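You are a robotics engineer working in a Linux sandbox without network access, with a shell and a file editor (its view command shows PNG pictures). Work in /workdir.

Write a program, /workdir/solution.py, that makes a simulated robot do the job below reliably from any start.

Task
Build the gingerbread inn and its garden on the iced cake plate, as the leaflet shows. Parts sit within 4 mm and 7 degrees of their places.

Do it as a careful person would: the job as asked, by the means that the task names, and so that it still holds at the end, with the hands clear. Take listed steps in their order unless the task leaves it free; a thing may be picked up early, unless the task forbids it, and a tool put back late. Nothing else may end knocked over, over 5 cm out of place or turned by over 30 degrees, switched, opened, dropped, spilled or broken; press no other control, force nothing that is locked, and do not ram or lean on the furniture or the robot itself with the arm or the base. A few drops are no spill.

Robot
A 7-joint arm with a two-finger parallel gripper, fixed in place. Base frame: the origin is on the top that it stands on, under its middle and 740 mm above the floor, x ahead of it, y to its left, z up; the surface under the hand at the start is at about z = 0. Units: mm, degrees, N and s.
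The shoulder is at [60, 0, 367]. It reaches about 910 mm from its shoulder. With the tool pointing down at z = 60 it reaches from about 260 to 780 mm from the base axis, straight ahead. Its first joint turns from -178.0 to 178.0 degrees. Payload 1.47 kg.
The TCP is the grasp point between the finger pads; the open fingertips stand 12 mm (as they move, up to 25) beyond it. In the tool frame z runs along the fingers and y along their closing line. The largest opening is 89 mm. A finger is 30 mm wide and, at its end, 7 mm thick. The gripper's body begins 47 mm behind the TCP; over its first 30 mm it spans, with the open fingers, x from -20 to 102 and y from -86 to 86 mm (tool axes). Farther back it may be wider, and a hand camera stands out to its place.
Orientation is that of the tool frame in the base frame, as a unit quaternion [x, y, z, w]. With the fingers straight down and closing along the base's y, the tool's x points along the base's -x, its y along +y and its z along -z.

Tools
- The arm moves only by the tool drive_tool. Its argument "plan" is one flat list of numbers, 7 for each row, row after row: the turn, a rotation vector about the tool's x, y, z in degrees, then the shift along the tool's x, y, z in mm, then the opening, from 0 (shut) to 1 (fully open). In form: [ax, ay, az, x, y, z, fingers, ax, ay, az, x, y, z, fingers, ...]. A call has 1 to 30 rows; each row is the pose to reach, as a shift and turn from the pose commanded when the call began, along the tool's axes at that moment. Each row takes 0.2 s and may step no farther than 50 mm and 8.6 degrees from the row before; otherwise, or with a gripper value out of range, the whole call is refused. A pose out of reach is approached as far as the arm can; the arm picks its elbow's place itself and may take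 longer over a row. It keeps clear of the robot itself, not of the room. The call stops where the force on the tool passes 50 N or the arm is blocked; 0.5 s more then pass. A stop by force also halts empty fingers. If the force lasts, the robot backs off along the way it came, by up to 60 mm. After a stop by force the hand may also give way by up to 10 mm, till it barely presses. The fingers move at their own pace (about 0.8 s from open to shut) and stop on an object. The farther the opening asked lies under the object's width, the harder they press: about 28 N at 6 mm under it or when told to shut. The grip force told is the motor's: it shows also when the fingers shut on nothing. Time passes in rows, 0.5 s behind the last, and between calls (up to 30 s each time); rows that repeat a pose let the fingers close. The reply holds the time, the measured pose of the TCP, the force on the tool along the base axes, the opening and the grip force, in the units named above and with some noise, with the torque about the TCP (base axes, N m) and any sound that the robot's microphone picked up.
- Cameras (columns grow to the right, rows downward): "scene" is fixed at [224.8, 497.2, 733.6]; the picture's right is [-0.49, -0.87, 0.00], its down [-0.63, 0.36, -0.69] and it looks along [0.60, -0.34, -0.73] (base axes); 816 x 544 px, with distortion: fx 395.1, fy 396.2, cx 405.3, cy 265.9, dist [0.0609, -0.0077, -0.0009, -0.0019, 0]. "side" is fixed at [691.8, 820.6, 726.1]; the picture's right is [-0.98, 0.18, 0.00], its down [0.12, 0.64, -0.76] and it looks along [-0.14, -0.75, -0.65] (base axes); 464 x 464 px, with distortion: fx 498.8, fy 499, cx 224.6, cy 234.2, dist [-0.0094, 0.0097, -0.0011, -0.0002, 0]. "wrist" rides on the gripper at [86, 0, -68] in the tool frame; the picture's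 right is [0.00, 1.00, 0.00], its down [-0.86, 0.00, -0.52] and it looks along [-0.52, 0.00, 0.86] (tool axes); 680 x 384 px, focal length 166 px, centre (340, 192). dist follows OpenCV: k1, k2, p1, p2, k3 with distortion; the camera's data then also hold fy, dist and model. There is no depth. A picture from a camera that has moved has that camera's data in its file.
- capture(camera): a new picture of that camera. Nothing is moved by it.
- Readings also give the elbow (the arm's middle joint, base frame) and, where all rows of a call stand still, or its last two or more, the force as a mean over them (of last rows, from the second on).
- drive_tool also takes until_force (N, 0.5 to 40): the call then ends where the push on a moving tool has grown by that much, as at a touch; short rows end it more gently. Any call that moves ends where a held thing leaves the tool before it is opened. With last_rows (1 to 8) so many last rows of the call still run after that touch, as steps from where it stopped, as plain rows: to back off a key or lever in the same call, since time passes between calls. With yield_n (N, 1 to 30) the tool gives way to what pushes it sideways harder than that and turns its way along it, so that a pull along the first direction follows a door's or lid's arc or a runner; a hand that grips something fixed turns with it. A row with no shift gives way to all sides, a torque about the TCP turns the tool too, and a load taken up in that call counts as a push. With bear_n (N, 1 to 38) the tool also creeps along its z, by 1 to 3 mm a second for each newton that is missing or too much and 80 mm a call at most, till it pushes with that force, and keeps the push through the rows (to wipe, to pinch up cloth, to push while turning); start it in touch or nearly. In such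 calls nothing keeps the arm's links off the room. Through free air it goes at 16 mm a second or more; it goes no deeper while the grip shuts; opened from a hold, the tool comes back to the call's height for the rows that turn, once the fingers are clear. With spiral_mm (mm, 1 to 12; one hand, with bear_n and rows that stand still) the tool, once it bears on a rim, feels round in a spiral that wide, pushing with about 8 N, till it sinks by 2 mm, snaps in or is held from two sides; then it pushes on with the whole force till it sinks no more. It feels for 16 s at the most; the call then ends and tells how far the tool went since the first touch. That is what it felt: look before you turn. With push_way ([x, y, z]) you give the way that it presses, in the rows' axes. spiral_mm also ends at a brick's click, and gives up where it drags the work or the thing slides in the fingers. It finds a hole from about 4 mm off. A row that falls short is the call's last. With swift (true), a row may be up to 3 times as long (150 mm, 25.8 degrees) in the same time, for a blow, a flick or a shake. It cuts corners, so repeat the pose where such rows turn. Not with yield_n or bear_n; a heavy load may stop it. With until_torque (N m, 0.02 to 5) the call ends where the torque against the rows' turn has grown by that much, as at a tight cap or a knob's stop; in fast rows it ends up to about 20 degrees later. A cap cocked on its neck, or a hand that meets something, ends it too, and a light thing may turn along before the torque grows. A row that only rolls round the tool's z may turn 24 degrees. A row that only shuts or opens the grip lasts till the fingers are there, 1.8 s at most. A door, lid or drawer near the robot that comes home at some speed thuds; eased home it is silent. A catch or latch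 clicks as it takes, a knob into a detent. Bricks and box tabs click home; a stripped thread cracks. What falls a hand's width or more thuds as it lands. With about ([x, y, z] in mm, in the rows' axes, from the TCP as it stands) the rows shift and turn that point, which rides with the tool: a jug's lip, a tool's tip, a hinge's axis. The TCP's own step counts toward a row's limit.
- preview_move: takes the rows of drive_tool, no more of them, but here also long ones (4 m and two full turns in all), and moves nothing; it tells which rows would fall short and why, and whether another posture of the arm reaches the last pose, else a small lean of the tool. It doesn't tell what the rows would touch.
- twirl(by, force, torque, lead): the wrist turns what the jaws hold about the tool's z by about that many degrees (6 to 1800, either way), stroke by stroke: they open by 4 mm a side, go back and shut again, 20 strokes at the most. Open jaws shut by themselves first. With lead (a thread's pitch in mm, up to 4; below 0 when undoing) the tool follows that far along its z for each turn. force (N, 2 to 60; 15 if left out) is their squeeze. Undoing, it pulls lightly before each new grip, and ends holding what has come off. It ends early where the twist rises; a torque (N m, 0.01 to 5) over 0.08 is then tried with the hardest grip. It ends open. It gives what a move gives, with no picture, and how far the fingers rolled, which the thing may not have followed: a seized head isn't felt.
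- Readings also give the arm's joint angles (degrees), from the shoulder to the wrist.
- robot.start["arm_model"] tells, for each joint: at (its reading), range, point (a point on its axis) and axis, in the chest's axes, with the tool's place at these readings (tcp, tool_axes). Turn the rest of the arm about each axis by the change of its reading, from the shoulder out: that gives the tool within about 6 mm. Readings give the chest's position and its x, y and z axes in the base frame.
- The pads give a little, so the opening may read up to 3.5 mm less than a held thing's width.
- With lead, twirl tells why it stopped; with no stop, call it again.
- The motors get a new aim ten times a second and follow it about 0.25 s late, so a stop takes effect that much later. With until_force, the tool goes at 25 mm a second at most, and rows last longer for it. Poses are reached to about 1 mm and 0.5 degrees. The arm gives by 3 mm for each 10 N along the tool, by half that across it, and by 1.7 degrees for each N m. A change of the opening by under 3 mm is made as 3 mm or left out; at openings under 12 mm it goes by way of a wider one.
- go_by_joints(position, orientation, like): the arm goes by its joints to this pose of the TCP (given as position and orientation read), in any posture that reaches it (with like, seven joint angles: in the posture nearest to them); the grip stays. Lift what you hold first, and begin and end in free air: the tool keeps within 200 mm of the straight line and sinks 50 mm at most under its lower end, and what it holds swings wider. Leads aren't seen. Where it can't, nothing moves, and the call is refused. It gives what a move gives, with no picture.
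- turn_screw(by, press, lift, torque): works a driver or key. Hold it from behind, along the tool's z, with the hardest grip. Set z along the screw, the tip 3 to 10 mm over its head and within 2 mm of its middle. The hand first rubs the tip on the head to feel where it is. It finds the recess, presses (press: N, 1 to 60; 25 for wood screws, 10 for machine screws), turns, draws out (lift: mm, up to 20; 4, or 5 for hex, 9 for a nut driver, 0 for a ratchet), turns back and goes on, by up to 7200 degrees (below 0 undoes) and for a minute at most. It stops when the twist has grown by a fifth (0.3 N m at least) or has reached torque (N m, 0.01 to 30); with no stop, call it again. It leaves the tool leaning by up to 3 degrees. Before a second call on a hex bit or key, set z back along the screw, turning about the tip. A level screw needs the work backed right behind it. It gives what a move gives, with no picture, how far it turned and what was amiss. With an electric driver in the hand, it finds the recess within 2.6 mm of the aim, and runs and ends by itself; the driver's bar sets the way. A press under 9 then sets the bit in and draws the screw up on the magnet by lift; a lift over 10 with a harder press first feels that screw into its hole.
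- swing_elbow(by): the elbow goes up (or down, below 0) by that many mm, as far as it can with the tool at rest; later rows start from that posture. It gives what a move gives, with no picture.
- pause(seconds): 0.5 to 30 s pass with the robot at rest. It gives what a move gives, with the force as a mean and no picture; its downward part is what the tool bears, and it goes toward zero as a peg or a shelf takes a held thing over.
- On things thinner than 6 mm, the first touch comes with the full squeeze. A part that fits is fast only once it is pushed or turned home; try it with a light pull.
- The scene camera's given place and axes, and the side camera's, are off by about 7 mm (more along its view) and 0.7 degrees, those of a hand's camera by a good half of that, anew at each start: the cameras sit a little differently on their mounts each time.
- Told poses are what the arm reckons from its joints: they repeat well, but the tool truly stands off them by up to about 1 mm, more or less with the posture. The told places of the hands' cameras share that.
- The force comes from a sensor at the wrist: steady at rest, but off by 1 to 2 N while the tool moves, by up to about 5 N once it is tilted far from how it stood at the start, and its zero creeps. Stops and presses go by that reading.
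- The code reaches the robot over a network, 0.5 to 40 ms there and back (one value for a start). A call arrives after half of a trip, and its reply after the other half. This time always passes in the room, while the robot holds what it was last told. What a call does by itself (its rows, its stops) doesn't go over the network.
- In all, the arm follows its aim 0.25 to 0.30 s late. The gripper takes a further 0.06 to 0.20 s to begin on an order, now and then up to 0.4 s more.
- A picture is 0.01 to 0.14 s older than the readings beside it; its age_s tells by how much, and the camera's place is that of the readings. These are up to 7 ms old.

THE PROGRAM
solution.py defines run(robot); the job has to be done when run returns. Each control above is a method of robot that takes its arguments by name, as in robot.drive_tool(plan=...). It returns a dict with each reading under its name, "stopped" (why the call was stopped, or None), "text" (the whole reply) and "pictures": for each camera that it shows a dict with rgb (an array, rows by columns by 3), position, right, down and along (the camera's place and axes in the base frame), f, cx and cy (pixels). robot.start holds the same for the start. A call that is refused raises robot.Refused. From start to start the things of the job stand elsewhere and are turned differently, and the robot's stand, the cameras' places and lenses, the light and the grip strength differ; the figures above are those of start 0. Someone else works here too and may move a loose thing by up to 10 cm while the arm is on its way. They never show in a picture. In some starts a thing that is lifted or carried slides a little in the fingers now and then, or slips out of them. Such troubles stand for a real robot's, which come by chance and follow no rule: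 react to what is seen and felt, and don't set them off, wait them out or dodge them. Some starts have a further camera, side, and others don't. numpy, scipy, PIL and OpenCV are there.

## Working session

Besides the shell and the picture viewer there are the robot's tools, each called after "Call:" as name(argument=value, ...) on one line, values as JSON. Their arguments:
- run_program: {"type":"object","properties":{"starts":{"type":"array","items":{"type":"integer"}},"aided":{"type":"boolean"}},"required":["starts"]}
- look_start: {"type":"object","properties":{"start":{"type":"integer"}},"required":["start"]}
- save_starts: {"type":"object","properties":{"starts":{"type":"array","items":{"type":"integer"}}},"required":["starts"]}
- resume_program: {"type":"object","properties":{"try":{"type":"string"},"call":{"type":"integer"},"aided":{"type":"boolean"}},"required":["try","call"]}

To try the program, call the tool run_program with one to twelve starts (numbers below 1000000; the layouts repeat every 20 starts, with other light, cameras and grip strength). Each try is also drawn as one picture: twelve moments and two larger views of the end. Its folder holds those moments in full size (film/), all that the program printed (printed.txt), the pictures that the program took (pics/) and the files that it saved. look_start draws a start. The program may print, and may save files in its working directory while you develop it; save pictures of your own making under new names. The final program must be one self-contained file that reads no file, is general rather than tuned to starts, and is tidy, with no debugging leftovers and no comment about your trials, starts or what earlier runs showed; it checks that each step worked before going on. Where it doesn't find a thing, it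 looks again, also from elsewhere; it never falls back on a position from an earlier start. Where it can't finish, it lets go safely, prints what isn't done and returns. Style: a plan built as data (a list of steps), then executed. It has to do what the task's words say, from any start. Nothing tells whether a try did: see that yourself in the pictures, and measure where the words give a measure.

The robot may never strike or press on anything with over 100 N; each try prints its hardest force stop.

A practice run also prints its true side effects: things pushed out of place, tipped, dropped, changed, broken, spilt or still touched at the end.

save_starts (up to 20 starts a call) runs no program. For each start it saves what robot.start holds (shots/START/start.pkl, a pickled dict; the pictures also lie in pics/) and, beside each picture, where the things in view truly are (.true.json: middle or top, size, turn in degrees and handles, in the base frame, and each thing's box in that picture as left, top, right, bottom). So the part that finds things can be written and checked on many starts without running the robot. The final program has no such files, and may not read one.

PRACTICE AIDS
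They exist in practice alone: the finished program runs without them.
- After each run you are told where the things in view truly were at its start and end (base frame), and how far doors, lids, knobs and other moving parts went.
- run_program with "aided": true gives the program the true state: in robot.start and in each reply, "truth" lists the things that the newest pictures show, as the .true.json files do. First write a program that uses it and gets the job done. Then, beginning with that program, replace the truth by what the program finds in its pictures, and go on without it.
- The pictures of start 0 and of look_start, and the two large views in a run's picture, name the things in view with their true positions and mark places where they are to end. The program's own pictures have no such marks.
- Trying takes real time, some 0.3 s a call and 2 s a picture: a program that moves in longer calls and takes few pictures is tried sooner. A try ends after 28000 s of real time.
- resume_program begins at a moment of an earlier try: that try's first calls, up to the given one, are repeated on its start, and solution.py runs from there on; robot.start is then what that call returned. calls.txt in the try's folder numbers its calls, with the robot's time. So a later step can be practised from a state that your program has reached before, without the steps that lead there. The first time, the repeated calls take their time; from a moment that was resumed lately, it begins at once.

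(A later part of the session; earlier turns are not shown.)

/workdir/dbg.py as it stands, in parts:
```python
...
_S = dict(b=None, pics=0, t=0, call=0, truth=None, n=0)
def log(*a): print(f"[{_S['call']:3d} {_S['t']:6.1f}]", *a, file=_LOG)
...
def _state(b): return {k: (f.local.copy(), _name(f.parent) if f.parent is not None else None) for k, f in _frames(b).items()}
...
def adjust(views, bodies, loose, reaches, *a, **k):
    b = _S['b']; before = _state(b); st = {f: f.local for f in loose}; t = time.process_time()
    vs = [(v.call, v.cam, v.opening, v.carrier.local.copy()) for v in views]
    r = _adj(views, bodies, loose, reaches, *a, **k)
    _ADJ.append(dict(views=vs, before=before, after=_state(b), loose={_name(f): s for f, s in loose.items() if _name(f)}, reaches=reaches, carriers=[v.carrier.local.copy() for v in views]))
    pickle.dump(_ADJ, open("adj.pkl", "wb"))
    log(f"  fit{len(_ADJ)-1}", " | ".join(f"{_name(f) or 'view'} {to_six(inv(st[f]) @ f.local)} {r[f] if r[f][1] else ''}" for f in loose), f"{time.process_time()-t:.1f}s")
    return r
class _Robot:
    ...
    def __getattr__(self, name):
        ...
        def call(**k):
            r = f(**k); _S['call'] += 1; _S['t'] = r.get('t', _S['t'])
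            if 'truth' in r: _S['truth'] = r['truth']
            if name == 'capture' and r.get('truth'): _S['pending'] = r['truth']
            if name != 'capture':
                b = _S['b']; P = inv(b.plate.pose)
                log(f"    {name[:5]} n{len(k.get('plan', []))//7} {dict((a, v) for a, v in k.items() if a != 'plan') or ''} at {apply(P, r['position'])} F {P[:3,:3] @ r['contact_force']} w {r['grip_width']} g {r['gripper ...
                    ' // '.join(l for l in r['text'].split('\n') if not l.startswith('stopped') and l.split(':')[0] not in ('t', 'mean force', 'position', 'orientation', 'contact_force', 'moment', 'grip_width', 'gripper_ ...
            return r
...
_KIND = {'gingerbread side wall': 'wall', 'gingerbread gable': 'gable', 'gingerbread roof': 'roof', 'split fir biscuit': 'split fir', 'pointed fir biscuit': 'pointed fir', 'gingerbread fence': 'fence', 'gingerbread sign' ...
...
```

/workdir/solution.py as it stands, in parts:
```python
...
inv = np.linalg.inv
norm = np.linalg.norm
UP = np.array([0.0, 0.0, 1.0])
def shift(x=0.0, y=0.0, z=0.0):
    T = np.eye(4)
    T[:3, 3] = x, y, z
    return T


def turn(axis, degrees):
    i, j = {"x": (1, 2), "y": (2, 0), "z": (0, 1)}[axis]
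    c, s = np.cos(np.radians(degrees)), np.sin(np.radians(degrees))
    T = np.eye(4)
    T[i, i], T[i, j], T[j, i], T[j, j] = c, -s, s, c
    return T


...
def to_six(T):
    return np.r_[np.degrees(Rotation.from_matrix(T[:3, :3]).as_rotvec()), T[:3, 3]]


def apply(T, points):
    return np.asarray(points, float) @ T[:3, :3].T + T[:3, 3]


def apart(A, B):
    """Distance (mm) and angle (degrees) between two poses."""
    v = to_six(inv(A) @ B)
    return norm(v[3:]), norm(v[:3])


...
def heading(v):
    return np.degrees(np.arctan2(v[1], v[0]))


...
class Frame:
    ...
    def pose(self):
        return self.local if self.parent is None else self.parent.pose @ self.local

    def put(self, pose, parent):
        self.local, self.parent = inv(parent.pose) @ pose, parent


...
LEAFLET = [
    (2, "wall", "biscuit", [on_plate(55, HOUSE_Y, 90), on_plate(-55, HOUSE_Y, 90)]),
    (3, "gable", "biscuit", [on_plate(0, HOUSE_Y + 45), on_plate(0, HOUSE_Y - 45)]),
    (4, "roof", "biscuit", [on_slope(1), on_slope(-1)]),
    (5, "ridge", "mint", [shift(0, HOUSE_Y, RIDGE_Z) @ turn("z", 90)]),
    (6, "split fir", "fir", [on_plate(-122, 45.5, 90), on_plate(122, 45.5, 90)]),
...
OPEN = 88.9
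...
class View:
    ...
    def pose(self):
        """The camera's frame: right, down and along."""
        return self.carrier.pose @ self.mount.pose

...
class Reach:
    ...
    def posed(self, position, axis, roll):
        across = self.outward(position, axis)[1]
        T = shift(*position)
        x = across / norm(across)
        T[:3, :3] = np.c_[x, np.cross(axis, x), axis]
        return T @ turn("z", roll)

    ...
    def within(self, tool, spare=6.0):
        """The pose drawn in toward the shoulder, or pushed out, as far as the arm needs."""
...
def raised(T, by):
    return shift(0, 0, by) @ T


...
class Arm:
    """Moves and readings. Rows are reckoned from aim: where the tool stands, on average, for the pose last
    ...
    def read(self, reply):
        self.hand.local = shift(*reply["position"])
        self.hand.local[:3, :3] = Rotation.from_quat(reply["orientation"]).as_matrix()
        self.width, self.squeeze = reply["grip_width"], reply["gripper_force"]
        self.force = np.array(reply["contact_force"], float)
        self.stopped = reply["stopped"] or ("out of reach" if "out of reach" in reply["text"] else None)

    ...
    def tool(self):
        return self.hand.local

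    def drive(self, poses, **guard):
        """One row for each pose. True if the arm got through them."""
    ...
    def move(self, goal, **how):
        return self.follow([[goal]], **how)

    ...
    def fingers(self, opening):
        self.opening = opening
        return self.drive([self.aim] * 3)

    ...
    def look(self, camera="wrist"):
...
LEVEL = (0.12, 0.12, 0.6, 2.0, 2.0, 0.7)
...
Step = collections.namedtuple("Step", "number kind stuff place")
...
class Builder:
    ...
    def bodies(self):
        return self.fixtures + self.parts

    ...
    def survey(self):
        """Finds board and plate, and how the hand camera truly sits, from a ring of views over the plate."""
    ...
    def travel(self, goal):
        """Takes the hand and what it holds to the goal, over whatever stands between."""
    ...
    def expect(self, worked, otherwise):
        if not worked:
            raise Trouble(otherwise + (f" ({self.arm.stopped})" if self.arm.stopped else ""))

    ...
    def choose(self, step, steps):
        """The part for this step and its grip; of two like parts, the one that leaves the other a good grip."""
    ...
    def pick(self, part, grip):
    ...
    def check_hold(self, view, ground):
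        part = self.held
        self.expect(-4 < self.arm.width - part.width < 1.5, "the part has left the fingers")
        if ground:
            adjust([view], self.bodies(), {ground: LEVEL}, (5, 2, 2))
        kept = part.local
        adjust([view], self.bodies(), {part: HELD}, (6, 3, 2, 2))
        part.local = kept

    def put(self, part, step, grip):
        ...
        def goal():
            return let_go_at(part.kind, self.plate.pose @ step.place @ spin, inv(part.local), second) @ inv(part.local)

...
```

View /workdir/v/a.png

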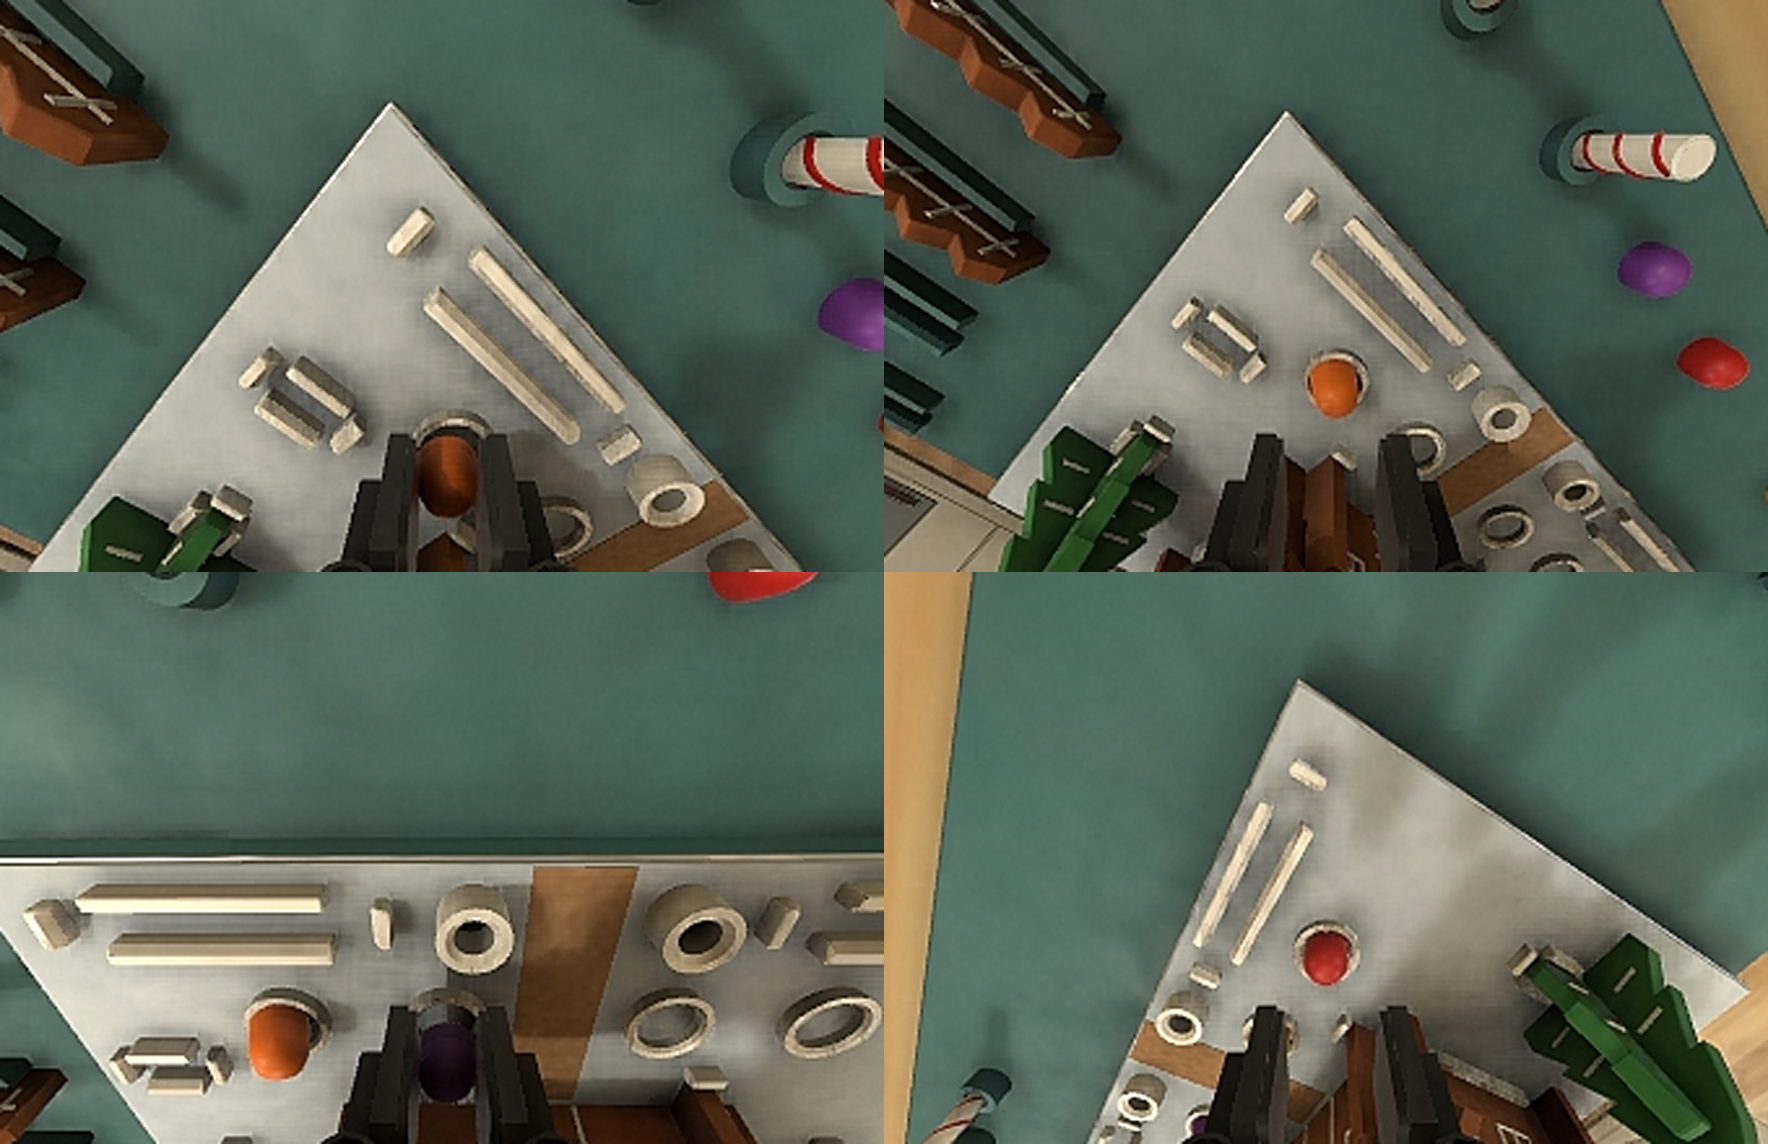

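```bash
cd /workdir && python3 - <<'E'
p='dbg.py';s=open(p).read()
s=s.replace("""w {r['grip_width']} g""","""M {1000 * P[:3,:3] @ r['moment']} w {r['grip_width']} g""")
open(p,'w').write(s)
E
cat > x4.py <<'E'

_feel = Arm.feel
def feel(self, goal, force, pace=2.0):
    ok = _feel(self, goal, force, pace)
    b = _S['b']
    if b.held and b.held.kind not in ('roof', 'ridge') and self.stopped and 'force' in self.stopped and self.tool[2, 3] - goal[2, 3] > 1.5:
        log('SEAT short', self.tool[2, 3] - goal[2, 3], 'off', (self.tool - goal)[:3, 3] @ b.plate.pose[:3, :3])
        way = (self.aim[:3, :3].T @ -UP).tolist()
        self.drive([self.aim] * 8, bear_n=3, push_way=way); self.aim = self.tool
        self.drive([self.aim] * 10, bear_n=3, yield_n=1, push_way=way); self.aim = self.tool
        log('SEAT short', self.tool[2, 3] - goal[2, 3], 'off', (self.tool - goal)[:3, 3] @ b.plate.pose[:3, :3], apart(self.tool, goal))
    return ok
Arm.feel = feel

def check_hold(self, view, ground):
    part = self.held
    self.expect(-4 < self.arm.width - part.width < 1.5, "the part has left the fingers")
    if ground:
        adjust([view], self.bodies(), {ground: LEVEL}, (5, 2, 2))
    kept = part.local
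    adjust([view], self.bodies(), {part: (0.3, 4, 0.3, 5.0, 0.3, 5.0)}, (10, 6, 3, 2, 2))
    mm, deg = apart(kept, part.local)
    if mm < 3 and deg < 3: part.local = kept
    else: log('SLIDE?', part.name, to_six(inv(kept) @ part.local))
Builder.check_hold = check_hold

def run(robot):
    robot = _Robot(robot)
    plan = [Step(number, kind, stuff, place) for number, kind, stuff, places in LEAFLET for place in places]
    b = Builder(robot); arm = b.arm
    try:
      b.survey()
      for n, step in enumerate(plan):
        for attempt in range(3):
            part = None
            try:
                part, grip = b.choose(step, plan[n:])
                b.pick(part, grip)
                b.put(part, step, grip)
                break
            except Trouble as trouble:
                if part is None: break
                at = part.pose.copy()
                log('EVENT', part.name, trouble, 'model at', to_six(inv(b.plate.pose) @ at), 'home', part.home[:3, 3])
                print('EVENT', _S['call'], part.name, str(trouble)[:60])
                arm.look(); arm.fingers(max(arm.width, arm.opening) + 12)
                b.held = None; part.local, part.parent = part.home, b.board
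                arm.move(b.reach.within(raised(arm.aim, 50)), pace=10)
                seen = []
                mid = at[:3, 3] * (1, 1, 0)
                for roll in (0, -100, 100):
                    arm.opening = OPEN
                    b.travel(b.reach.within(b.reach.posed(mid + (0, 0, 190), -UP, roll), 15))
                    arm.look(); seen += _S['truth'] or []
                arm.look('scene'); seen += _S['truth'] or []
                others = [apply(p.pose, (p.shape.points.min(0) + p.shape.points.max(0)) / 2) for p in b.parts if p is not part and p.kind == part.kind]
                mine = [t for t in seen if _KIND.get(t['name']) == part.kind and all(norm(o - t['centre']) > 9 for o in others)]
                if mine:
                    t = mine[-1]; c = apply(inv(b.plate.pose), t['centre'])
                    log('LANDED', part.name, c, 'tilt', t['tilt'], 'yaw', t['yaw'] - heading(b.plate.pose[:, 0]), t)
                    print('LANDED', c, 'home', part.home[:2, 3], 'tilt', t['tilt'], 'yaw', round(t['yaw'] - heading(b.plate.pose[:, 0])))
                    if t['tilt'] < 12:
                        part.put(shift(*t['centre'][:2], t['centre'][2] - part.shape.points[:, 2].max() / 2) @ turn('z', t['yaw']), b.board)
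                        continue
                elif part.kind in ('gumdrop', 'ridge') and attempt == 0:
                    continue
                part.local, part.parent = shift(0, 0, -500), b.plate
                break
    except Exception:
        log(traceback.format_exc()); print(traceback.format_exc()[-600:])
    log("END"); pickle.dump(_state(b), open("end.pkl", "wb"))
E
cat src/*.py dbg.py x4.py > solution.py && python3 -m py_compile solution.py
```

```text
(no output)
```

Call:
run_program(starts=[0,1,2,4,5,6,7,10,11,12,13,14], aided=true)

```text
start 0: the program ran to its end; ended at 804 s after 437 calls; force stops 0; side effects: none; picture: runs/013_start0/film.png
truly, at the start (base frame, mm): iced cake plate middle [559.0, 43.0, 29.0], turned 135.0 degrees; gingerbread side wall middle [838.0, -76.0, 44.0], turned 135.0 degrees; gingerbread gable middle [689.0, -222.0, 77.0], turned 135.0 degrees; gingerbread roof middle [764.0, -149.0, 62.0], turned 135.0 degrees; split fir biscuit middle [372.0, 174.0, 52.0], turned 135.0 degrees; pointed fir biscuit middle [335.0, 138.0, 60.0], turned 135.0 degrees; gingerbread fence middle [402.0, 218.0, 32.0], turned 135.0 degrees; gingerbread side wall middle [875.0, -40.0, 44.0], turned 135.0 degrees; gingerbread gable middle [727.0, -186.0, 77.0], turned 135.0 degrees; gingerbread roof middle [801.0, -113.0, 62.0], turned 135.0 degrees; split fir biscuit middle [302.0, 246.0, 52.0], turned 135.0 degrees; pointed fir biscuit middle [265.0, 209.0, 60.0], turned 135.0 degrees; gingerbread fence middle [439.0, 254.0, 32.0], turned 135.0 degrees; gingerbread sign middle [342.0, 299.0, 45.0], turned 135.0 degrees; short peppermint stick middle [621.0, 223.0, 44.0], turned 135.0 degrees; short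 peppermint stick middle [582.0, 262.0, 44.0], turned 135.0 degrees
truly, at the end (base frame, mm): iced cake plate middle [559.0, 43.0, 29.0], turned 135.0 degrees; gingerbread side wall middle [573.0, -21.0, 60.0], turned -135.0 degrees; gingerbread gable middle [567.0, 49.0, 93.0], turned 135.0 degrees; gingerbread roof middle [563.0, -12.0, 126.0], turned -135.0 degrees; split fir biscuit middle [613.0, -76.0, 68.0], turned 45.0 degrees; pointed fir biscuit middle [613.0, -77.0, 76.0], turned 135.0 degrees; gingerbread fence middle [561.0, 177.0, 48.0], turned -45.0 degrees; gingerbread side wall middle [495.0, 56.0, 60.0], turned -135.0 degrees; gingerbread gable middle [502.0, -15.0, 93.0], turned 135.0 degrees; gingerbread roof middle [507.0, 46.0, 126.0], turned -135.0 degrees; split fir biscuit middle [442.0, 97.0, 68.0], turned 45.0 degrees; pointed fir biscuit middle [442.0, 97.0, 76.0], turned -45.0 degrees; gingerbread fence middle [695.0, 42.0, 48.0], turned -45.0 degrees; gingerbread sign middle [498.0, 163.0, 61.0], turned -45.0 degrees; short peppermint stick middle [629.0, 102.0, 34.0], turned 4.0 degrees; short peppermint stick middle [639.0, 165.0, 18.0], turned 55.0 degrees
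EVENT 85 roof the part isn't where it was
LANDED [-279.8  -67.    61.9] home [-280.  -62.] tilt 6 yaw 0
EVENT 129 roof the part didn't go home (stopped in row 3: the force on the 
LANDED [-42.6  36.6 126.1] home [-280.  -10.] tilt 50 yaw -270
EVENT 304 red gumdrop the part isn't where it was
EVENT 317 red gumdrop the part isn't where it was
EVENT 399 stick the part didn't go home
LANDED [  0.5 -97.8  47.3] home [  85. -170.] tilt 90 yaw -272
EVENT 426 stick the part didn't go home
LANDED [  31.1 -141.9   18.2] home [ 140. -170.] tilt 90 yaw -80

start 1: the program ran to its end; ended at 194 s after 107 calls; force stops 0; side effects: none; picture: runs/013_start1/film.png
truly, at the start (base frame, mm): iced cake plate middle [249.0, 438.0, 29.0], turned 96.0 degrees; gingerbread side wall middle [392.0, 171.0, 44.0], turned 96.0 degrees; gingerbread gable middle [185.0, 150.0, 77.0], turned 96.0 degrees; gingerbread roof middle [289.0, 161.0, 62.0], turned 96.0 degrees; split fir biscuit middle [186.0, 658.0, 52.0], turned 96.0 degrees; pointed fir biscuit middle [134.0, 653.0, 60.0], turned 96.0 degrees; gingerbread fence middle [237.0, 673.0, 32.0], turned 96.0 degrees; gingerbread side wall middle [444.0, 177.0, 44.0], turned 96.0 degrees; gingerbread gable middle [237.0, 156.0, 77.0], turned 96.0 degrees; gingerbread roof middle [341.0, 166.0, 62.0], turned 96.0 degrees; split fir biscuit middle [176.0, 758.0, 52.0], turned 96.0 degrees; pointed fir biscuit middle [124.0, 752.0, 60.0], turned 96.0 degrees; gingerbread fence middle [288.0, 679.0, 32.0], turned 96.0 degrees; gingerbread sign middle [240.0, 774.0, 45.0], turned 96.0 degrees; short peppermint stick middle [410.0, 540.0, 44.0], turned 96.0 degrees; short peppermint stick middle [404.0, 595.0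, 44.0], turned 96.0 degrees
truly, at the end (base frame, mm): iced cake plate middle [250.0, 438.0, 29.0], turned 96.0 degrees; gingerbread side wall middle [220.0, 381.0, 60.0], turned -174.0 degrees; gingerbread gable middle [259.0, 440.0, 93.0], turned 96.0 degrees; gingerbread roof middle [289.0, 161.0, 62.0], turned 96.0 degrees; split fir biscuit middle [186.0, 658.0, 52.0], turned 96.0 degrees; pointed fir biscuit middle [134.0, 653.0, 60.0], turned 96.0 degrees; gingerbread fence middle [237.0, 673.0, 32.0], turned 96.0 degrees; gingerbread side wall middle [209.0, 490.0, 60.0], turned -174.0 degrees; gingerbread gable middle [170.0, 431.0, 93.0], turned 96.0 degrees; gingerbread roof middle [341.0, 166.0, 62.0], turned 96.0 degrees; split fir biscuit middle [176.0, 758.0, 52.0], turned 96.0 degrees; pointed fir biscuit middle [124.0, 752.0, 60.0], turned 96.0 degrees; gingerbread fence middle [288.0, 679.0, 32.0], turned 96.0 degrees; gingerbread sign middle [240.0, 774.0, 45.0], turned 96.0 degrees; short peppermint stick middle [410.0, 540.0, 44.0], turned 96.0 degrees; short peppermint stick middle [404.0, 595.0, 44.0], turned 96.0 degrees
EVENT 63 gable the part didn't go home
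LANDED [-17.1  79.8 107.6] home [-280.   42.] tilt 13 yaw 0
EVENT 91 gable the part didn't go home
LANDED [ 1.2 80.5 92.6] home [-280.   94.] tilt 0 yaw 0
EVENT 103 gable the way was blocked (out of reach)
):
  File "solution.py", line 1263, in run
    b.travel(b.reach.within(b.reach.posed(mid + (0, 0, 190), -UP, roll), 15))
    ~~~~~~~~^^^^^^^^^^^^^^^^^^^^^^^^^^^^^^^^^^^^^^^^^^^^^^^^^^^^^^^^^^^^^^^^^
  File "solution.py", line 1020, in travel
    self.expect(arm.follow([way[:1], way[1:], [goal]], rest=2), "the way was blocked")
    ~~~~~~~~~~~^^^^^^^^^^^^^^^^^^^^^^^^^^^^^^^^^^^^^^^^^^^^^^^^^^^^^^^^^^^^^^^^^^^^^^^
  File "solution.py", line 1024, in expect
    raise Trouble(otherwise + (f" ({self.arm.stopped})" if self.arm.stopped else ""))
<run_path>.Trouble: the way was blocked (out of reach)

start 2: the program ran to its end; ended at 662 s after 386 calls; force stops 0; side effects: none; picture: runs/013_start2/film.png
truly, at the start (base frame, mm): iced cake plate middle [360.0, 350.0, 29.0], turned 91.0 degrees; gingerbread side wall middle [480.0, 72.0, 44.0], turned 91.0 degrees; gingerbread gable middle [272.0, 68.0, 77.0], turned 91.0 degrees; gingerbread roof middle [376.0, 70.0, 62.0], turned 91.0 degrees; split fir biscuit middle [316.0, 574.0, 52.0], turned 91.0 degrees; pointed fir biscuit middle [264.0, 573.0, 60.0], turned 91.0 degrees; gingerbread fence middle [367.0, 585.0, 32.0], turned 91.0 degrees; gingerbread side wall middle [532.0, 72.0, 44.0], turned 91.0 degrees; gingerbread gable middle [324.0, 69.0, 77.0], turned 91.0 degrees; gingerbread roof middle [428.0, 71.0, 62.0], turned 91.0 degrees; split fir biscuit middle [314.0, 674.0, 52.0], turned 91.0 degrees; pointed fir biscuit middle [262.0, 673.0, 60.0], turned 91.0 degrees;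 gingerbread fence middle [419.0, 586.0, 32.0], turned 91.0 degrees; gingerbread sign middle [380.0, 685.0, 45.0], turned 91.0 degrees; short peppermint stick middle [529.0, 437.0, 44.0], turned 91.0 degrees; short peppermint stick middle [528.0, 492.0, 44.0], turned 91.0 degrees
truly, at the end (base frame, mm): iced cake plate middle [361.0, 350.0, 29.0], turned 91.0 degrees; gingerbread side wall middle [327.0, 294.0, 60.0], turned -178.0 degrees; gingerbread gable middle [371.0, 350.0, 93.0], turned 91.0 degrees; gingerbread roof middle [327.0, 308.0, 126.0], turned 1.0 degrees; split fir biscuit middle [319.0, 227.0, 68.0], turned 1.0 degrees; pointed fir biscuit middle [318.0, 228.0, 76.0], turned 91.0 degrees; gingerbread fence middle [455.0, 447.0, 48.0], turned 91.0 degrees; gingerbread side wall middle [325.0, 404.0, 60.0], turned -178.0 degrees; gingerbread gable middle [281.0, 348.0, 93.0], turned -89.0 degrees; gingerbread roof middle [326.0, 390.0, 126.0], turned -179.0 degrees; split fir biscuit middle [313.0, 471.0, 68.0], turned 1.0 degrees; pointed fir biscuit middle [313.0, 470.0, 76.0], turned 91.0 degrees; gingerbread fence middle [458.0, 256.0, 48.0], turned 91.0 degrees; gingerbread sign middle [398.0, 479.0, 61.0], turned 91.0 degrees; short peppermint stick middle [457.0, 324.0, 60.0], turned 76.0 degrees; short peppermint stick middle [456.0, 379.0, 60.0], turned 91.0 degrees

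start 4: the program ran to its end; ended at 727 s after 424 calls; force stops 0; side effects: none; picture: runs/013_start4/film.png
truly, at the start (base frame, mm): iced cake plate middle [423.0, -309.0, 29.0], turned -7.0 degrees; gingerbread side wall middle [132.0, -390.0, 44.0], turned -7.0 degrees; gingerbread gable middle [156.0, -184.0, 77.0], turned -7.0 degrees; gingerbread roof middle [144.0, -287.0, 62.0], turned -7.0 degrees; split fir biscuit middle [652.0, -295.0, 52.0], turned -7.0 degrees; pointed fir biscuit middle [658.0, -243.0, 60.0], turned -7.0 degrees; gingerbread fence middle [655.0, -348.0, 32.0], turned -7.0 degrees; gingerbread side wall middle [126.0, -442.0, 44.0], turned -7.0 degrees; gingerbread gable middle [150.0, -236.0, 77.0], turned -7.0 degrees; gingerbread roof middle [138.0, -339.0, 62.0], turned -7.0 degrees; split fir biscuit middle [751.0, -307.0, 52.0], turned -7.0 degrees; pointed fir biscuit middle [757.0, -255.0, 60.0], turned -7.0 degrees; gingerbread fence middle [649.0, -399.0, 32.0], turned -7.0 degrees; gingerbread sign middle [753.0, -374.0, 45.0], turned -7.0 degrees; short peppermint stick middle [488.0, -488.0, 44.0], turned -7.0 degrees; short peppermint stick middle [542.0, -495.0, 44.0], turned -7.0 degrees
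truly, at the end (base frame, mm): iced cake plate middle [423.0, -309.0, 29.0], turned -7.0 degrees; gingerbread side wall middle [373.0, -268.0, 60.0], turned 83.0 degrees; gingerbread gable middle [423.0, -320.0, 93.0], turned -7.0 degrees; gingerbread roof middle [387.0, -271.0, 126.0], turned -97.0 degrees; split fir biscuit middle [307.0, -250.0, 68.0], turned -97.0 degrees; pointed fir biscuit middle [306.0, -249.0, 76.0], turned -7.0 degrees; gingerbread fence middle [507.0, -415.0, 48.0], turned -6.0 degrees; gingerbread side wall middle [483.0, -281.0, 60.0], turned 83.0 degrees; gingerbread gable middle [433.0, -230.0, 93.0], turned -7.0 degrees; gingerbread roof middle [468.0, -280.0, 126.0], turned -97.0 degrees; split fir biscuit middle [551.0, -278.0, 68.0], turned -97.0 degrees; pointed fir biscuit middle [550.0, -278.0, 76.0], turned -6.0 degrees; gingerbread fence middle [318.0, -393.0, 48.0], turned -7.0 degrees; gingerbread sign middle [546.0, -364.0, 61.0], turned -6.0 degrees; short peppermint stick middle [385.0, -401.0, 60.0], turned -7.0 degrees; short peppermint stick middle [440.0, -408.0, 60.0], turned -6.0 degrees
EVENT 81 gable the part didn't go home
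LANDED [-0.  -9.5 92.9] home [-280.   94.] tilt 0 yaw 0
EVENT 313 red gumdrop the part isn't where it was
EVENT 326 red gumdrop the part isn't where it was

start 5: the program ran to its end; ended at 1119 s after 592 calls; force stops 0; side effects: none; picture: runs/013_start5/film.png
truly, at the start (base frame, mm): iced cake plate middle [579.0, 84.0, 29.0], turned 140.0 degrees; gingerbread side wall middle [867.0, -10.0, 44.0], turned 140.0 degrees; gingerbread gable middle [733.0, -169.0, 77.0], turned 140.0 degrees; gingerbread roof middle [800.0, -89.0, 62.0], turned 140.0 degrees; split fir biscuit middle [381.0, 198.0, 52.0], turned 140.0 degrees; pointed fir biscuit middle [347.0, 158.0, 60.0], turned 140.0 degrees; gingerbread fence middle [407.0, 244.0, 32.0], turned 140.0 degrees; gingerbread side wall middle [901.0, 30.0, 44.0], turned 140.0 degrees; gingerbread gable middle [766.0, -129.0, 77.0], turned 140.0 degrees; gingerbread roof middle [833.0, -50.0, 62.0], turned 140.0 degrees; split fir biscuit middle [305.0, 263.0, 52.0], turned 140.0 degrees; pointed fir biscuit middle [271.0, 223.0, 60.0], turned 140.0 degrees; gingerbread fence middle [441.0, 284.0, 32.0], turned 140.0 degrees; gingerbread sign middle [340.0, 319.0, 45.0], turned 140.0 degrees; short peppermint stick middle [624.0, 268.0, 44.0], turned 140.0 degrees; short peppermint stick middle [582.0, 304.0, 44.0], turned 140.0 degrees
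truly, at the end (base frame, mm): iced cake plate middle [580.0, 84.0, 29.0], turned 140.0 degrees; gingerbread side wall middle [599.0, 23.0, 60.0], turned -130.0 degrees; gingerbread gable middle [585.0, 92.0, 93.0], turned 140.0 degrees; gingerbread roof middle [600.0, -70.0, 36.0], turned -128.0 degrees; split fir biscuit middle [573.0, -112.0, 70.0], turned 52.0 degrees; pointed fir biscuit middle [611.0, -71.0, 73.0], turned 138.0 degrees; gingerbread fence middle [570.0, 219.0, 48.0], turned -40.0 degrees; gingerbread side wall middle [515.0, 94.0, 60.0], turned 50.0 degrees; gingerbread gable middle [579.0, 83.0, 122.0], turned 138.0 degrees; gingerbread roof middle [828.0, -56.0, 62.0], turned 140.0 degrees; split fir biscuit middle [457.0, 129.0, 68.0], turned 50.0 degrees; pointed fir biscuit middle [456.0, 129.0, 76.0], turned -40.0 degrees; gingerbread fence middle [714.0, 96.0, 48.0], turned 140.0 degrees; gingerbread sign middle [508.0, 198.0, 61.0], turned -40.0 degrees; short peppermint stick middle [663.0, 138.0, 60.0], turned 140.0 degrees; short peppermint stick middle [621.0, 175.0, 60.0], turned 140.0 degrees
EVENT 35 wall the fingers met something (stopped in row 9: the force on th
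LANDED [-279.8 -114.2   43.9] home [-280. -114.] tilt 0 yaw 0
EVENT 80 gable the part didn't go home
LANDED [-1.  81.  92.7] home [-280.   42.] tilt 0 yaw 0
EVENT 108 gable the part didn't go home
LANDED [-16.1  80.8 106.6] home [-280.   42.] tilt 13 yaw -1
EVENT 136 gable the part didn't go home
LANDED [-0.9 80.6 92.8] home [-280.   94.] tilt 0 yaw -1
EVENT 164 gable the part didn't go home
LANDED [ -1.   -3.7 121.7] home [-280.   94.] tilt 1 yaw 0
EVENT 192 gable the part didn't go home
LANDED [ -0.7  -4.4 121.8] home [-280.   94.] tilt 1 yaw 0
EVENT 205 roof the part isn't where it was
LANDED [-280.  -54.   62.] home [-280.  -62.] tilt 11 yaw 0
EVENT 218 roof the part isn't where it was
LANDED [-280.  -54.   62.] home [-280.  -62.] tilt 11 yaw 0
EVENT 231 roof the part isn't where it was
LANDED [-280.  -54.   62.] home [-280.  -62.] tilt 11 yaw 0
EVENT 257 roof the part didn't go home (stopped in row 5: the force on the 
LANDED [-116.3  104.    36. ] home [-280.  -10.] tilt 91 yaw -268
EVENT 307 split fir the part didn't go home
LANDED [-121.7   78.1   85.5] home [225.  42.] tilt 15 yaw -90
EVENT 363 pointed fir the part didn't go home
LANDED [-125.1   99.2   73.1] home [225.  94.] tilt 69 yaw -1
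EVENT 397 pointed fir the part didn't go home
LANDED [122.4  45.2  75. ] home [325.  94.] tilt 0 yaw -180

start 6: the program ran to its end; ended at 764 s after 448 calls; force stops 0; side effects: none; picture: runs/013_start6/film.png
truly, at the start (base frame, mm): iced cake plate middle [523.0, 28.0, 29.0], turned 40.0 degrees; gingerbread side wall middle [384.0, -241.0, 44.0], turned 40.0 degrees; gingerbread gable middle [249.0, -82.0, 77.0], turned 40.0 degrees; gingerbread roof middle [316.0, -162.0, 62.0], turned 40.0 degrees; split fir biscuit middle [667.0, 205.0, 52.0], turned 40.0 degrees; pointed fir biscuit middle [634.0, 245.0, 60.0], turned 40.0 degrees; gingerbread fence middle [709.0, 172.0, 32.0], turned 40.0 degrees; gingerbread side wall middle [418.0, -280.0, 44.0], turned 40.0 degrees; gingerbread gable middle [283.0, -122.0, 77.0], turned 40.0 degrees; gingerbread roof middle [350.0, -201.0, 62.0], turned 40.0 degrees; split fir biscuit middle [743.0, 270.0, 52.0], turned 40.0 degrees; pointed fir biscuit middle [710.0, 310.0, 60.0], turned 40.0 degrees; gingerbread fence middle [742.0, 133.0, 32.0], turned 40.0 degrees; gingerbread sign middle [794.0, 226.0, 45.0], turned 40.0 degrees; short peppermint stick middle [697.0, -46.0, 44.0], turned 40.0 degrees; short peppermint stick middle [739.0, -10.0, 44.0], turned 40.0 degrees
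truly, at the end (base frame, mm): iced cake plate middle [523.0, 28.0, 29.0], turned 40.0 degrees; gingerbread side wall middle [458.0, 19.0, 60.0], turned 130.0 degrees; gingerbread gable middle [529.0, 21.0, 93.0], turned 40.0 degrees; gingerbread roof middle [471.0, 27.0, 126.0], turned -50.0 degrees; split fir biscuit middle [401.0, -16.0, 68.0], turned -50.0 degrees; pointed fir biscuit middle [401.0, -16.0, 76.0], turned 40.0 degrees; gingerbread fence middle [657.0, 17.0, 48.0], turned 40.0 degrees; gingerbread side wall middle [541.0, 91.0, 60.0], turned 130.0 degrees; gingerbread gable middle [471.0, 90.0, 93.0], turned -140.0 degrees; gingerbread roof middle [532.0, 81.0, 126.0], turned 130.0 degrees; split fir biscuit middle [587.0, 142.0, 68.0], turned -50.0 degrees; pointed fir biscuit middle [587.0, 142.0, 76.0], turned 40.0 degrees; gingerbread fence middle [512.0, -106.0, 48.0], turned 40.0 degrees; gingerbread sign middle [646.0, 80.0, 61.0], turned 40.0 degrees; short peppermint stick middle [563.0, -62.0, 60.0], turned 40.0 degrees; short peppermint stick middle [607.0, -27.0, 60.0], turned 40.0 degrees
EVENT 65 gable the part didn't go home
LANDED [-0.7 81.4 92.9] home [-280.   42.] tilt 1 yaw -180
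EVENT 93 gable the part didn't go home
LANDED [ 0.6 80.2 93.1] home [-280.   42.] tilt 0 yaw -179
EVENT 321 yellow gumdrop the part isn't where it was
EVENT 334 yellow gumdrop the part isn't where it was

start 7: the program ran to its end; ended at 660 s after 395 calls; force stops 0; side effects: none; picture: runs/013_start7/film.png
truly, at the start (base frame, mm): iced cake plate middle [510.0, 36.0, 29.0], turned 48.0 degrees; gingerbread side wall middle [407.0, -249.0, 44.0], turned 48.0 degrees; gingerbread gable middle [253.0, -109.0, 77.0], turned 48.0 degrees; gingerbread roof middle [330.0, -179.0, 62.0], turned 48.0 degrees; split fir biscuit middle [631.0, 230.0, 52.0], turned 48.0 degrees; pointed fir biscuit middle [592.0, 265.0, 60.0], turned 48.0 degrees; gingerbread fence middle [676.0, 202.0, 32.0], turned 48.0 degrees; gingerbread side wall middle [446.0, -284.0, 44.0], turned 48.0 degrees; gingerbread gable middle [292.0, -144.0, 77.0], turned 48.0 degrees; gingerbread roof middle [369.0, -214.0, 62.0], turned 48.0 degrees; split fir biscuit middle [698.0, 304.0, 52.0], turned 48.0 degrees; pointed fir biscuit middle [660.0, 339.0, 60.0], turned 48.0 degrees; gingerbread fence middle [715.0, 168.0, 32.0], turned 48.0 degrees; gingerbread sign middle [754.0, 267.0, 45.0], turned 48.0 degrees; short peppermint stick middle [693.0, -15.0, 44.0], turned 48.0 degrees; short peppermint stick middle [730.0, 25.0, 44.0], turned 48.0 degrees
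truly, at the end (base frame, mm): iced cake plate middle [510.0, 36.0, 29.0], turned 48.0 degrees; gingerbread side wall middle [447.0, 19.0, 60.0], turned 137.0 degrees; gingerbread gable middle [517.0, 29.0, 93.0], turned -132.0 degrees; gingerbread roof middle [458.0, 27.0, 126.0], turned -42.0 degrees; split fir biscuit middle [395.0, -24.0, 68.0], turned -42.0 degrees; pointed fir biscuit middle [395.0, -23.0, 76.0], turned 48.0 degrees; gingerbread fence middle [645.0, 42.0, 48.0], turned 48.0 degrees; gingerbread side wall middle [521.0, 101.0, 60.0], turned 137.0 degrees; gingerbread gable middle [450.0, 90.0, 93.0], turned -132.0 degrees; gingerbread roof middle [514.0, 87.0, 126.0], turned 138.0 degrees; split fir biscuit middle [559.0, 157.0, 68.0], turned -42.0 degrees; pointed fir biscuit middle [558.0, 158.0, 76.0], turned 48.0 degrees; gingerbread fence middle [518.0, -99.0, 48.0], turned 48.0 degrees; gingerbread sign middle [626.0, 104.0, 61.0], turned 48.0 degrees; short peppermint stick middle [562.0, -50.0, 60.0], turned 33.0 degrees; short peppermint stick middle [600.0, -8.0, 60.0], turned 48.0 degrees

start 10: the program ran to its end; ended at 753 s after 427 calls; force stops 0; side effects: none; picture: runs/013_start10/film.png
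truly, at the start (base frame, mm): iced cake plate middle [552.0, -10.0, 29.0], turned 138.0 degrees; gingerbread side wall middle [836.0, -113.0, 44.0], turned 138.0 degrees; gingerbread gable middle [696.0, -267.0, 77.0], turned 138.0 degrees; gingerbread roof middle [766.0, -190.0, 62.0], turned 138.0 degrees; split fir biscuit middle [358.0, 111.0, 52.0], turned 138.0 degrees; pointed fir biscuit middle [323.0, 73.0, 60.0], turned 138.0 degrees; gingerbread fence middle [386.0, 156.0, 32.0], turned 138.0 degrees; gingerbread side wall middle [871.0, -75.0, 44.0], turned 138.0 degrees; gingerbread gable middle [731.0, -229.0, 77.0], turned 138.0 degrees; gingerbread roof middle [801.0, -152.0, 62.0], turned 138.0 degrees; split fir biscuit middle [284.0, 178.0, 52.0], turned 138.0 degrees; pointed fir biscuit middle [249.0, 140.0, 60.0], turned 138.0 degrees; gingerbread fence middle [421.0, 195.0, 32.0], turned 138.0 degrees; gingerbread sign middle [321.0, 234.0, 45.0], turned 138.0 degrees; short peppermint stick middle [603.0, 173.0, 44.0], turned 138.0 degrees; short peppermint stick middle [563.0, 210.0, 44.0], turned 138.0 degrees
truly, at the end (base frame, mm): iced cake plate middle [552.0, -10.0, 29.0], turned 138.0 degrees; gingerbread side wall middle [570.0, -73.0, 60.0], turned -133.0 degrees; gingerbread gable middle [559.0, -3.0, 93.0], turned 138.0 degrees; gingerbread roof middle [559.0, -64.0, 126.0], turned -132.0 degrees; split fir biscuit middle [612.0, -125.0, 68.0], turned -132.0 degrees; pointed fir biscuit middle [612.0, -125.0, 76.0], turned 137.0 degrees; gingerbread fence middle [547.0, 125.0, 48.0], turned -42.0 degrees; gingerbread side wall middle [488.0, 1.0, 60.0], turned -133.0 degrees; gingerbread gable middle [499.0, -70.0,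 93.0], turned 138.0 degrees; gingerbread roof middle [500.0, -8.0, 126.0], turned -132.0 degrees; split fir biscuit middle [432.0, 39.0, 68.0], turned 48.0 degrees; pointed fir biscuit middle [432.0, 39.0, 76.0], turned -42.0 degrees; gingerbread fence middle [686.0, -3.0, 48.0], turned 138.0 degrees; gingerbread sign middle [484.0, 106.0, 61.0], turned -42.0 degrees; short peppermint stick middle [637.0, 42.0, 60.0], turned 168.0 degrees; short peppermint stick middle [596.0, 80.0, 60.0], turned -176.0 degrees
EVENT 390 stick the part didn't go home
LANDED [ 27.3 -94.9  59.7] home [ 140. -170.] tilt 0 yaw -314
EVENT 403 stick the part isn't where it was
LANDED [ 27.3 -94.9  59.7] home [ 140. -170.] tilt 0 yaw -314
EVENT 416 stick the part isn't where it was
LANDED [ 27.3 -94.9  59.7] home [ 140. -170.] tilt 0 yaw -314

start 11: the program ran to its end; ended at 644 s after 385 calls; force stops 0; side effects: none; picture: runs/013_start11/film.png
truly, at the start (base frame, mm): iced cake plate middle [377.0, 350.0, 29.0], turned 93.0 degrees; gingerbread side wall middle [508.0, 77.0, 44.0], turned 93.0 degrees; gingerbread gable middle [300.0, 66.0, 77.0], turned 93.0 degrees; gingerbread roof middle [404.0, 71.0, 62.0], turned 93.0 degrees; split fir biscuit middle [323.0, 573.0, 52.0], turned 93.0 degrees; pointed fir biscuit middle [271.0, 570.0, 60.0], turned 93.0 degrees; gingerbread fence middle [375.0, 586.0, 32.0], turned 93.0 degrees; gingerbread side wall middle [560.0, 80.0, 44.0], turned 93.0 degrees; gingerbread gable middle [352.0, 69.0, 77.0], turned 93.0 degrees; gingerbread roof middle [456.0, 74.0, 62.0], turned 93.0 degrees; split fir biscuit middle [318.0, 673.0, 52.0], turned 93.0 degrees; pointed fir biscuit middle [266.0, 670.0,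 60.0], turned 93.0 degrees; gingerbread fence middle [426.0, 589.0, 32.0], turned 93.0 degrees; gingerbread sign middle [383.0, 686.0, 45.0], turned 93.0 degrees; short peppermint stick middle [542.0, 445.0, 44.0], turned 93.0 degrees; short peppermint stick middle [539.0, 500.0, 44.0], turned 93.0 degrees
truly, at the end (base frame, mm): iced cake plate middle [377.0, 350.0, 29.0], turned 93.0 degrees; gingerbread side wall middle [345.0, 294.0, 60.0], turned -177.0 degrees; gingerbread gable middle [388.0, 351.0, 93.0], turned -87.0 degrees; gingerbread roof middle [346.0, 309.0, 126.0], turned 3.0 degrees; split fir biscuit middle [339.0, 226.0, 68.0], turned 3.0 degrees; pointed fir biscuit middle [339.0, 227.0, 76.0], turned 93.0 degrees; gingerbread fence middle [468.0, 451.0, 48.0], turned 93.0 degrees; gingerbread side wall middle [339.0, 403.0, 60.0], turned -177.0 degrees; gingerbread gable middle [297.0, 347.0, 93.0], turned -87.0 degrees; gingerbread roof middle [341.0, 390.0, 126.0], turned -177.0 degrees; split fir biscuit middle [325.0, 470.0, 68.0], turned 4.0 degrees; pointed fir biscuit middle [325.0, 469.0, 76.0], turned 93.0 degrees; gingerbread fence middle [478.0, 261.0, 48.0], turned 93.0 degrees; gingerbread sign middle [410.0, 481.0, 61.0], turned 93.0 degrees; short peppermint stick middle [474.0, 328.0, 60.0], turned 108.0 degrees; short peppermint stick middle [471.0, 383.0, 60.0], turned 93.0 degrees

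start 12: the program ran to its end; ended at 719 s after 392 calls; force stops 0; side effects: none; picture: runs/013_start12/film.png
truly, at the start (base frame, mm): iced cake plate middle [559.0, 9.0, 29.0], turned 140.0 degrees; gingerbread side wall middle [847.0, -81.0, 44.0], turned 140.0 degrees; gingerbread gable middle [714.0, -241.0, 77.0], turned 140.0 degrees; gingerbread roof middle [781.0, -161.0, 62.0], turned 140.0 degrees; split fir biscuit middle [359.0, 122.0, 52.0], turned 140.0 degrees; pointed fir biscuit middle [326.0, 82.0, 60.0], turned 140.0 degrees; gingerbread fence middle [385.0, 168.0, 32.0], turned 140.0 degrees; gingerbread side wall middle [881.0, -41.0, 44.0], turned 140.0 degrees; gingerbread gable middle [748.0, -201.0, 77.0], turned 140.0 degrees; gingerbread roof middle [814.0, -121.0, 62.0], turned 140.0 degrees; split fir biscuit middle [282.0, 185.0, 52.0], turned 140.0 degrees; pointed fir biscuit middle [249.0, 145.0, 60.0], turned 140.0 degrees; gingerbread fence middle [418.0, 208.0, 32.0], turned 140.0 degrees; gingerbread sign middle [317.0, 243.0, 45.0], turned 140.0 degrees; short peppermint stick middle [602.0, 194.0, 44.0], turned 140.0 degrees; short peppermint stick middle [560.0, 229.0, 44.0], turned 140.0 degrees
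truly, at the end (base frame, mm): iced cake plate middle [559.0, 9.0, 29.0], turned 140.0 degrees; gingerbread side wall middle [579.0, -53.0, 60.0], turned -129.0 degrees; gingerbread gable middle [565.0, 16.0, 93.0], turned 140.0 degrees; gingerbread roof middle [569.0, -44.0, 126.0], turned -130.0 degrees; split fir biscuit middle [624.0, -103.0, 68.0], turned -130.0 degrees; pointed fir biscuit middle [624.0, -103.0, 76.0], turned 140.0 degrees; gingerbread fence middle [547.0, 143.0, 48.0], turned -40.0 degrees; gingerbread side wall middle [494.0, 17.0, 60.0], turned -129.0 degrees; gingerbread gable middle [508.0, -53.0, 93.0], turned 141.0 degrees; gingerbread roof middle [506.0, 8.0, 126.0], turned -130.0 degrees; split fir biscuit middle [436.0, 53.0, 68.0], turned 50.0 degrees; pointed fir biscuit middle [436.0, 52.0, 76.0], turned 140.0 degrees; gingerbread fence middle [693.0, 22.0, 48.0], turned -40.0 degrees; gingerbread sign middle [485.0, 122.0, 61.0], turned -39.0 degrees; short peppermint stick middle [641.0, 65.0, 60.0], turned 170.0 degrees; short peppermint stick middle [598.0, 101.0, 60.0], turned -174.0 degrees
EVENT 261 yellow gumdrop the part isn't where it was
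EVENT 275 yellow gumdrop the part isn't where it was

start 13: the program ran to its end; ended at 840 s after 475 calls; force stops 0; side effects: none; picture: runs/013_start13/film.png
truly, at the start (base frame, mm): iced cake plate middle [357.0, -374.0, 29.0], turned 5.0 degrees; gingerbread side wall middle [89.0, -515.0, 44.0], turned 5.0 degrees; gingerbread gable middle [69.0, -308.0, 77.0], turned 5.0 degrees; gingerbread roof middle [79.0, -411.0, 62.0], turned 5.0 degrees; split fir biscuit middle [577.0, -312.0, 52.0], turned 5.0 degrees; pointed fir biscuit middle [572.0, -260.0, 60.0], turned 5.0 degrees; gingerbread fence middle [592.0, -362.0, 32.0], turned 5.0 degrees; gingerbread side wall middle [94.0, -567.0, 44.0], turned 5.0 degrees; gingerbread gable middle [74.0, -360.0, 77.0], turned 5.0 degrees; gingerbread roof middle [84.0, -463.0, 62.0], turned 5.0 degrees; split fir biscuit middle [676.0, -302.0, 52.0], turned 5.0 degrees; pointed fir biscuit middle [671.0, -250.0, 60.0], turned 5.0 degrees; gingerbread fence middle [597.0, -414.0, 32.0], turned 5.0 degrees; gingerbread sign middle [693.0, -367.0, 45.0], turned 5.0 degrees; short peppermint stick middle [458.0, -535.0, 44.0], turned 5.0 degrees; short peppermint stick middle [512.0, -530.0, 44.0], turned 5.0 degrees
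truly, at the end (base frame, mm): iced cake plate middle [357.0, -374.0, 29.0], turned 5.0 degrees; gingerbread side wall middle [299.0, -344.0, 60.0], turned 96.0 degrees; gingerbread gable middle [358.0, -383.0, 93.0], turned -174.0 degrees; gingerbread roof middle [314.0, -346.0, 126.0], turned -85.0 degrees; split fir biscuit middle [252.0, -338.0, 65.0], turned -85.0 degrees; pointed fir biscuit middle [158.0, -348.0, 38.0], turned 6.0 degrees; gingerbread fence middle [460.0, -461.0, 48.0], turned 6.0 degrees; gingerbread side wall middle [409.0, -333.0, 60.0], turned 96.0 degrees; gingerbread gable middle [350.0, -293.0, 93.0], turned -174.0 degrees; gingerbread roof middle [395.0, -338.0, 126.0], turned -85.0 degrees; split fir biscuit middle [475.0, -317.0, 68.0], turned -85.0 degrees; pointed fir biscuit middle [475.0, -317.0, 76.0], turned 6.0 degrees; gingerbread fence middle [271.0, -479.0, 48.0], turned -174.0 degrees; gingerbread sign middle [522.0, -398.0, 43.0], turned -172.0 degrees; short peppermint stick middle [338.0, -472.0, 60.0], turned 21.0 degrees; short peppermint stick middle [394.0, -467.0, 60.0], turned 36.0 degrees
EVENT 66 gable the part didn't go home
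LANDED [ 0.6 80.5 92.4] home [-280.   42.] tilt 0 yaw -180
EVENT 94 gable the part didn't go home
LANDED [ 1.8 80.4 92.1] home [-280.   42.] tilt 0 yaw -180
EVENT 262 pointed fir the part didn't go home
LANDED [-194.3   44.3   37.7] home [225.  94.] tilt 121 yaw 0
EVENT 335 yellow gumdrop the part isn't where it was
EVENT 348 yellow gumdrop the part isn't where it was
EVENT 393 sign the part didn't go home
LANDED [165.  -38.4  44.8] home [335. -24.] tilt 108 yaw -179

start 14: the program ran to its end; ended at 669 s after 396 calls; force stops 0; side effects: none; picture: runs/013_start14/film.png
truly, at the start (base frame, mm): iced cake plate middle [333.0, -377.0, 29.0], turned -2.0 degrees; gingerbread side wall middle [48.0, -480.0, 44.0], turned -2.0 degrees; gingerbread gable middle [57.0, -272.0, 77.0], turned -2.0 degrees; gingerbread roof middle [53.0, -376.0, 62.0], turned -2.0 degrees; split fir biscuit middle [559.0, -345.0, 52.0], turned -2.0 degrees; pointed fir biscuit middle [561.0, -294.0, 60.0], turned -2.0 degrees; gingerbread fence middle [567.0, -398.0, 32.0], turned -2.0 degrees; gingerbread side wall middle [46.0, -532.0, 44.0], turned -2.0 degrees; gingerbread gable middle [55.0, -324.0, 77.0], turned -2.0 degrees; gingerbread roof middle [50.0, -428.0, 62.0], turned -2.0 degrees; split fir biscuit middle [659.0, -350.0, 52.0], turned -2.0 degrees; pointed fir biscuit middle [661.0, -298.0, 60.0], turned -2.0 degrees; gingerbread fence middle [565.0, -450.0, 32.0], turned -2.0 degrees; gingerbread sign middle [666.0, -416.0, 45.0], turned -2.0 degrees; short peppermint stick middle [411.0, -550.0, 44.0], turned -2.0 degrees; short peppermint stick middle [466.0, -553.0, 44.0], turned -2.0 degrees
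truly, at the end (base frame, mm): iced cake plate middle [333.0, -377.0, 29.0], turned -2.0 degrees; gingerbread side wall middle [280.0, -340.0, 60.0], turned 88.0 degrees; gingerbread gable middle [333.0, -387.0, 93.0], turned -2.0 degrees; gingerbread roof middle [294.0, -342.0, 126.0], turned -92.0 degrees; split fir biscuit middle [213.0, -327.0, 68.0], turned -93.0 degrees; pointed fir biscuit middle [213.0, -327.0, 76.0], turned -3.0 degrees; gingerbread fence middle [424.0, -477.0, 48.0], turned -2.0 degrees; gingerbread side wall middle [389.0, -344.0, 60.0], turned 88.0 degrees; gingerbread gable middle [336.0, -297.0, 93.0], turned 178.0 degrees; gingerbread roof middle [375.0, -344.0, 126.0], turned -92.0 degrees; split fir biscuit middle [457.0, -337.0, 68.0], turned -93.0 degrees; pointed fir biscuit middle [457.0, -338.0, 76.0], turned -3.0 degrees; gingerbread fence middle [234.0, -469.0, 48.0], turned -3.0 degrees; gingerbread sign middle [493.0, -425.0, 43.0], turned 177.0 degrees; short peppermint stick middle [302.0, -472.0, 60.0], turned 13.0 degrees; short peppermint stick middle [356.0, -474.0, 60.0], turned 27.0 degrees
EVENT 314 sign the part didn't go home
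LANDED [165.9 -39.7  44.2] home [335. -24.] tilt 108 yaw 179
```

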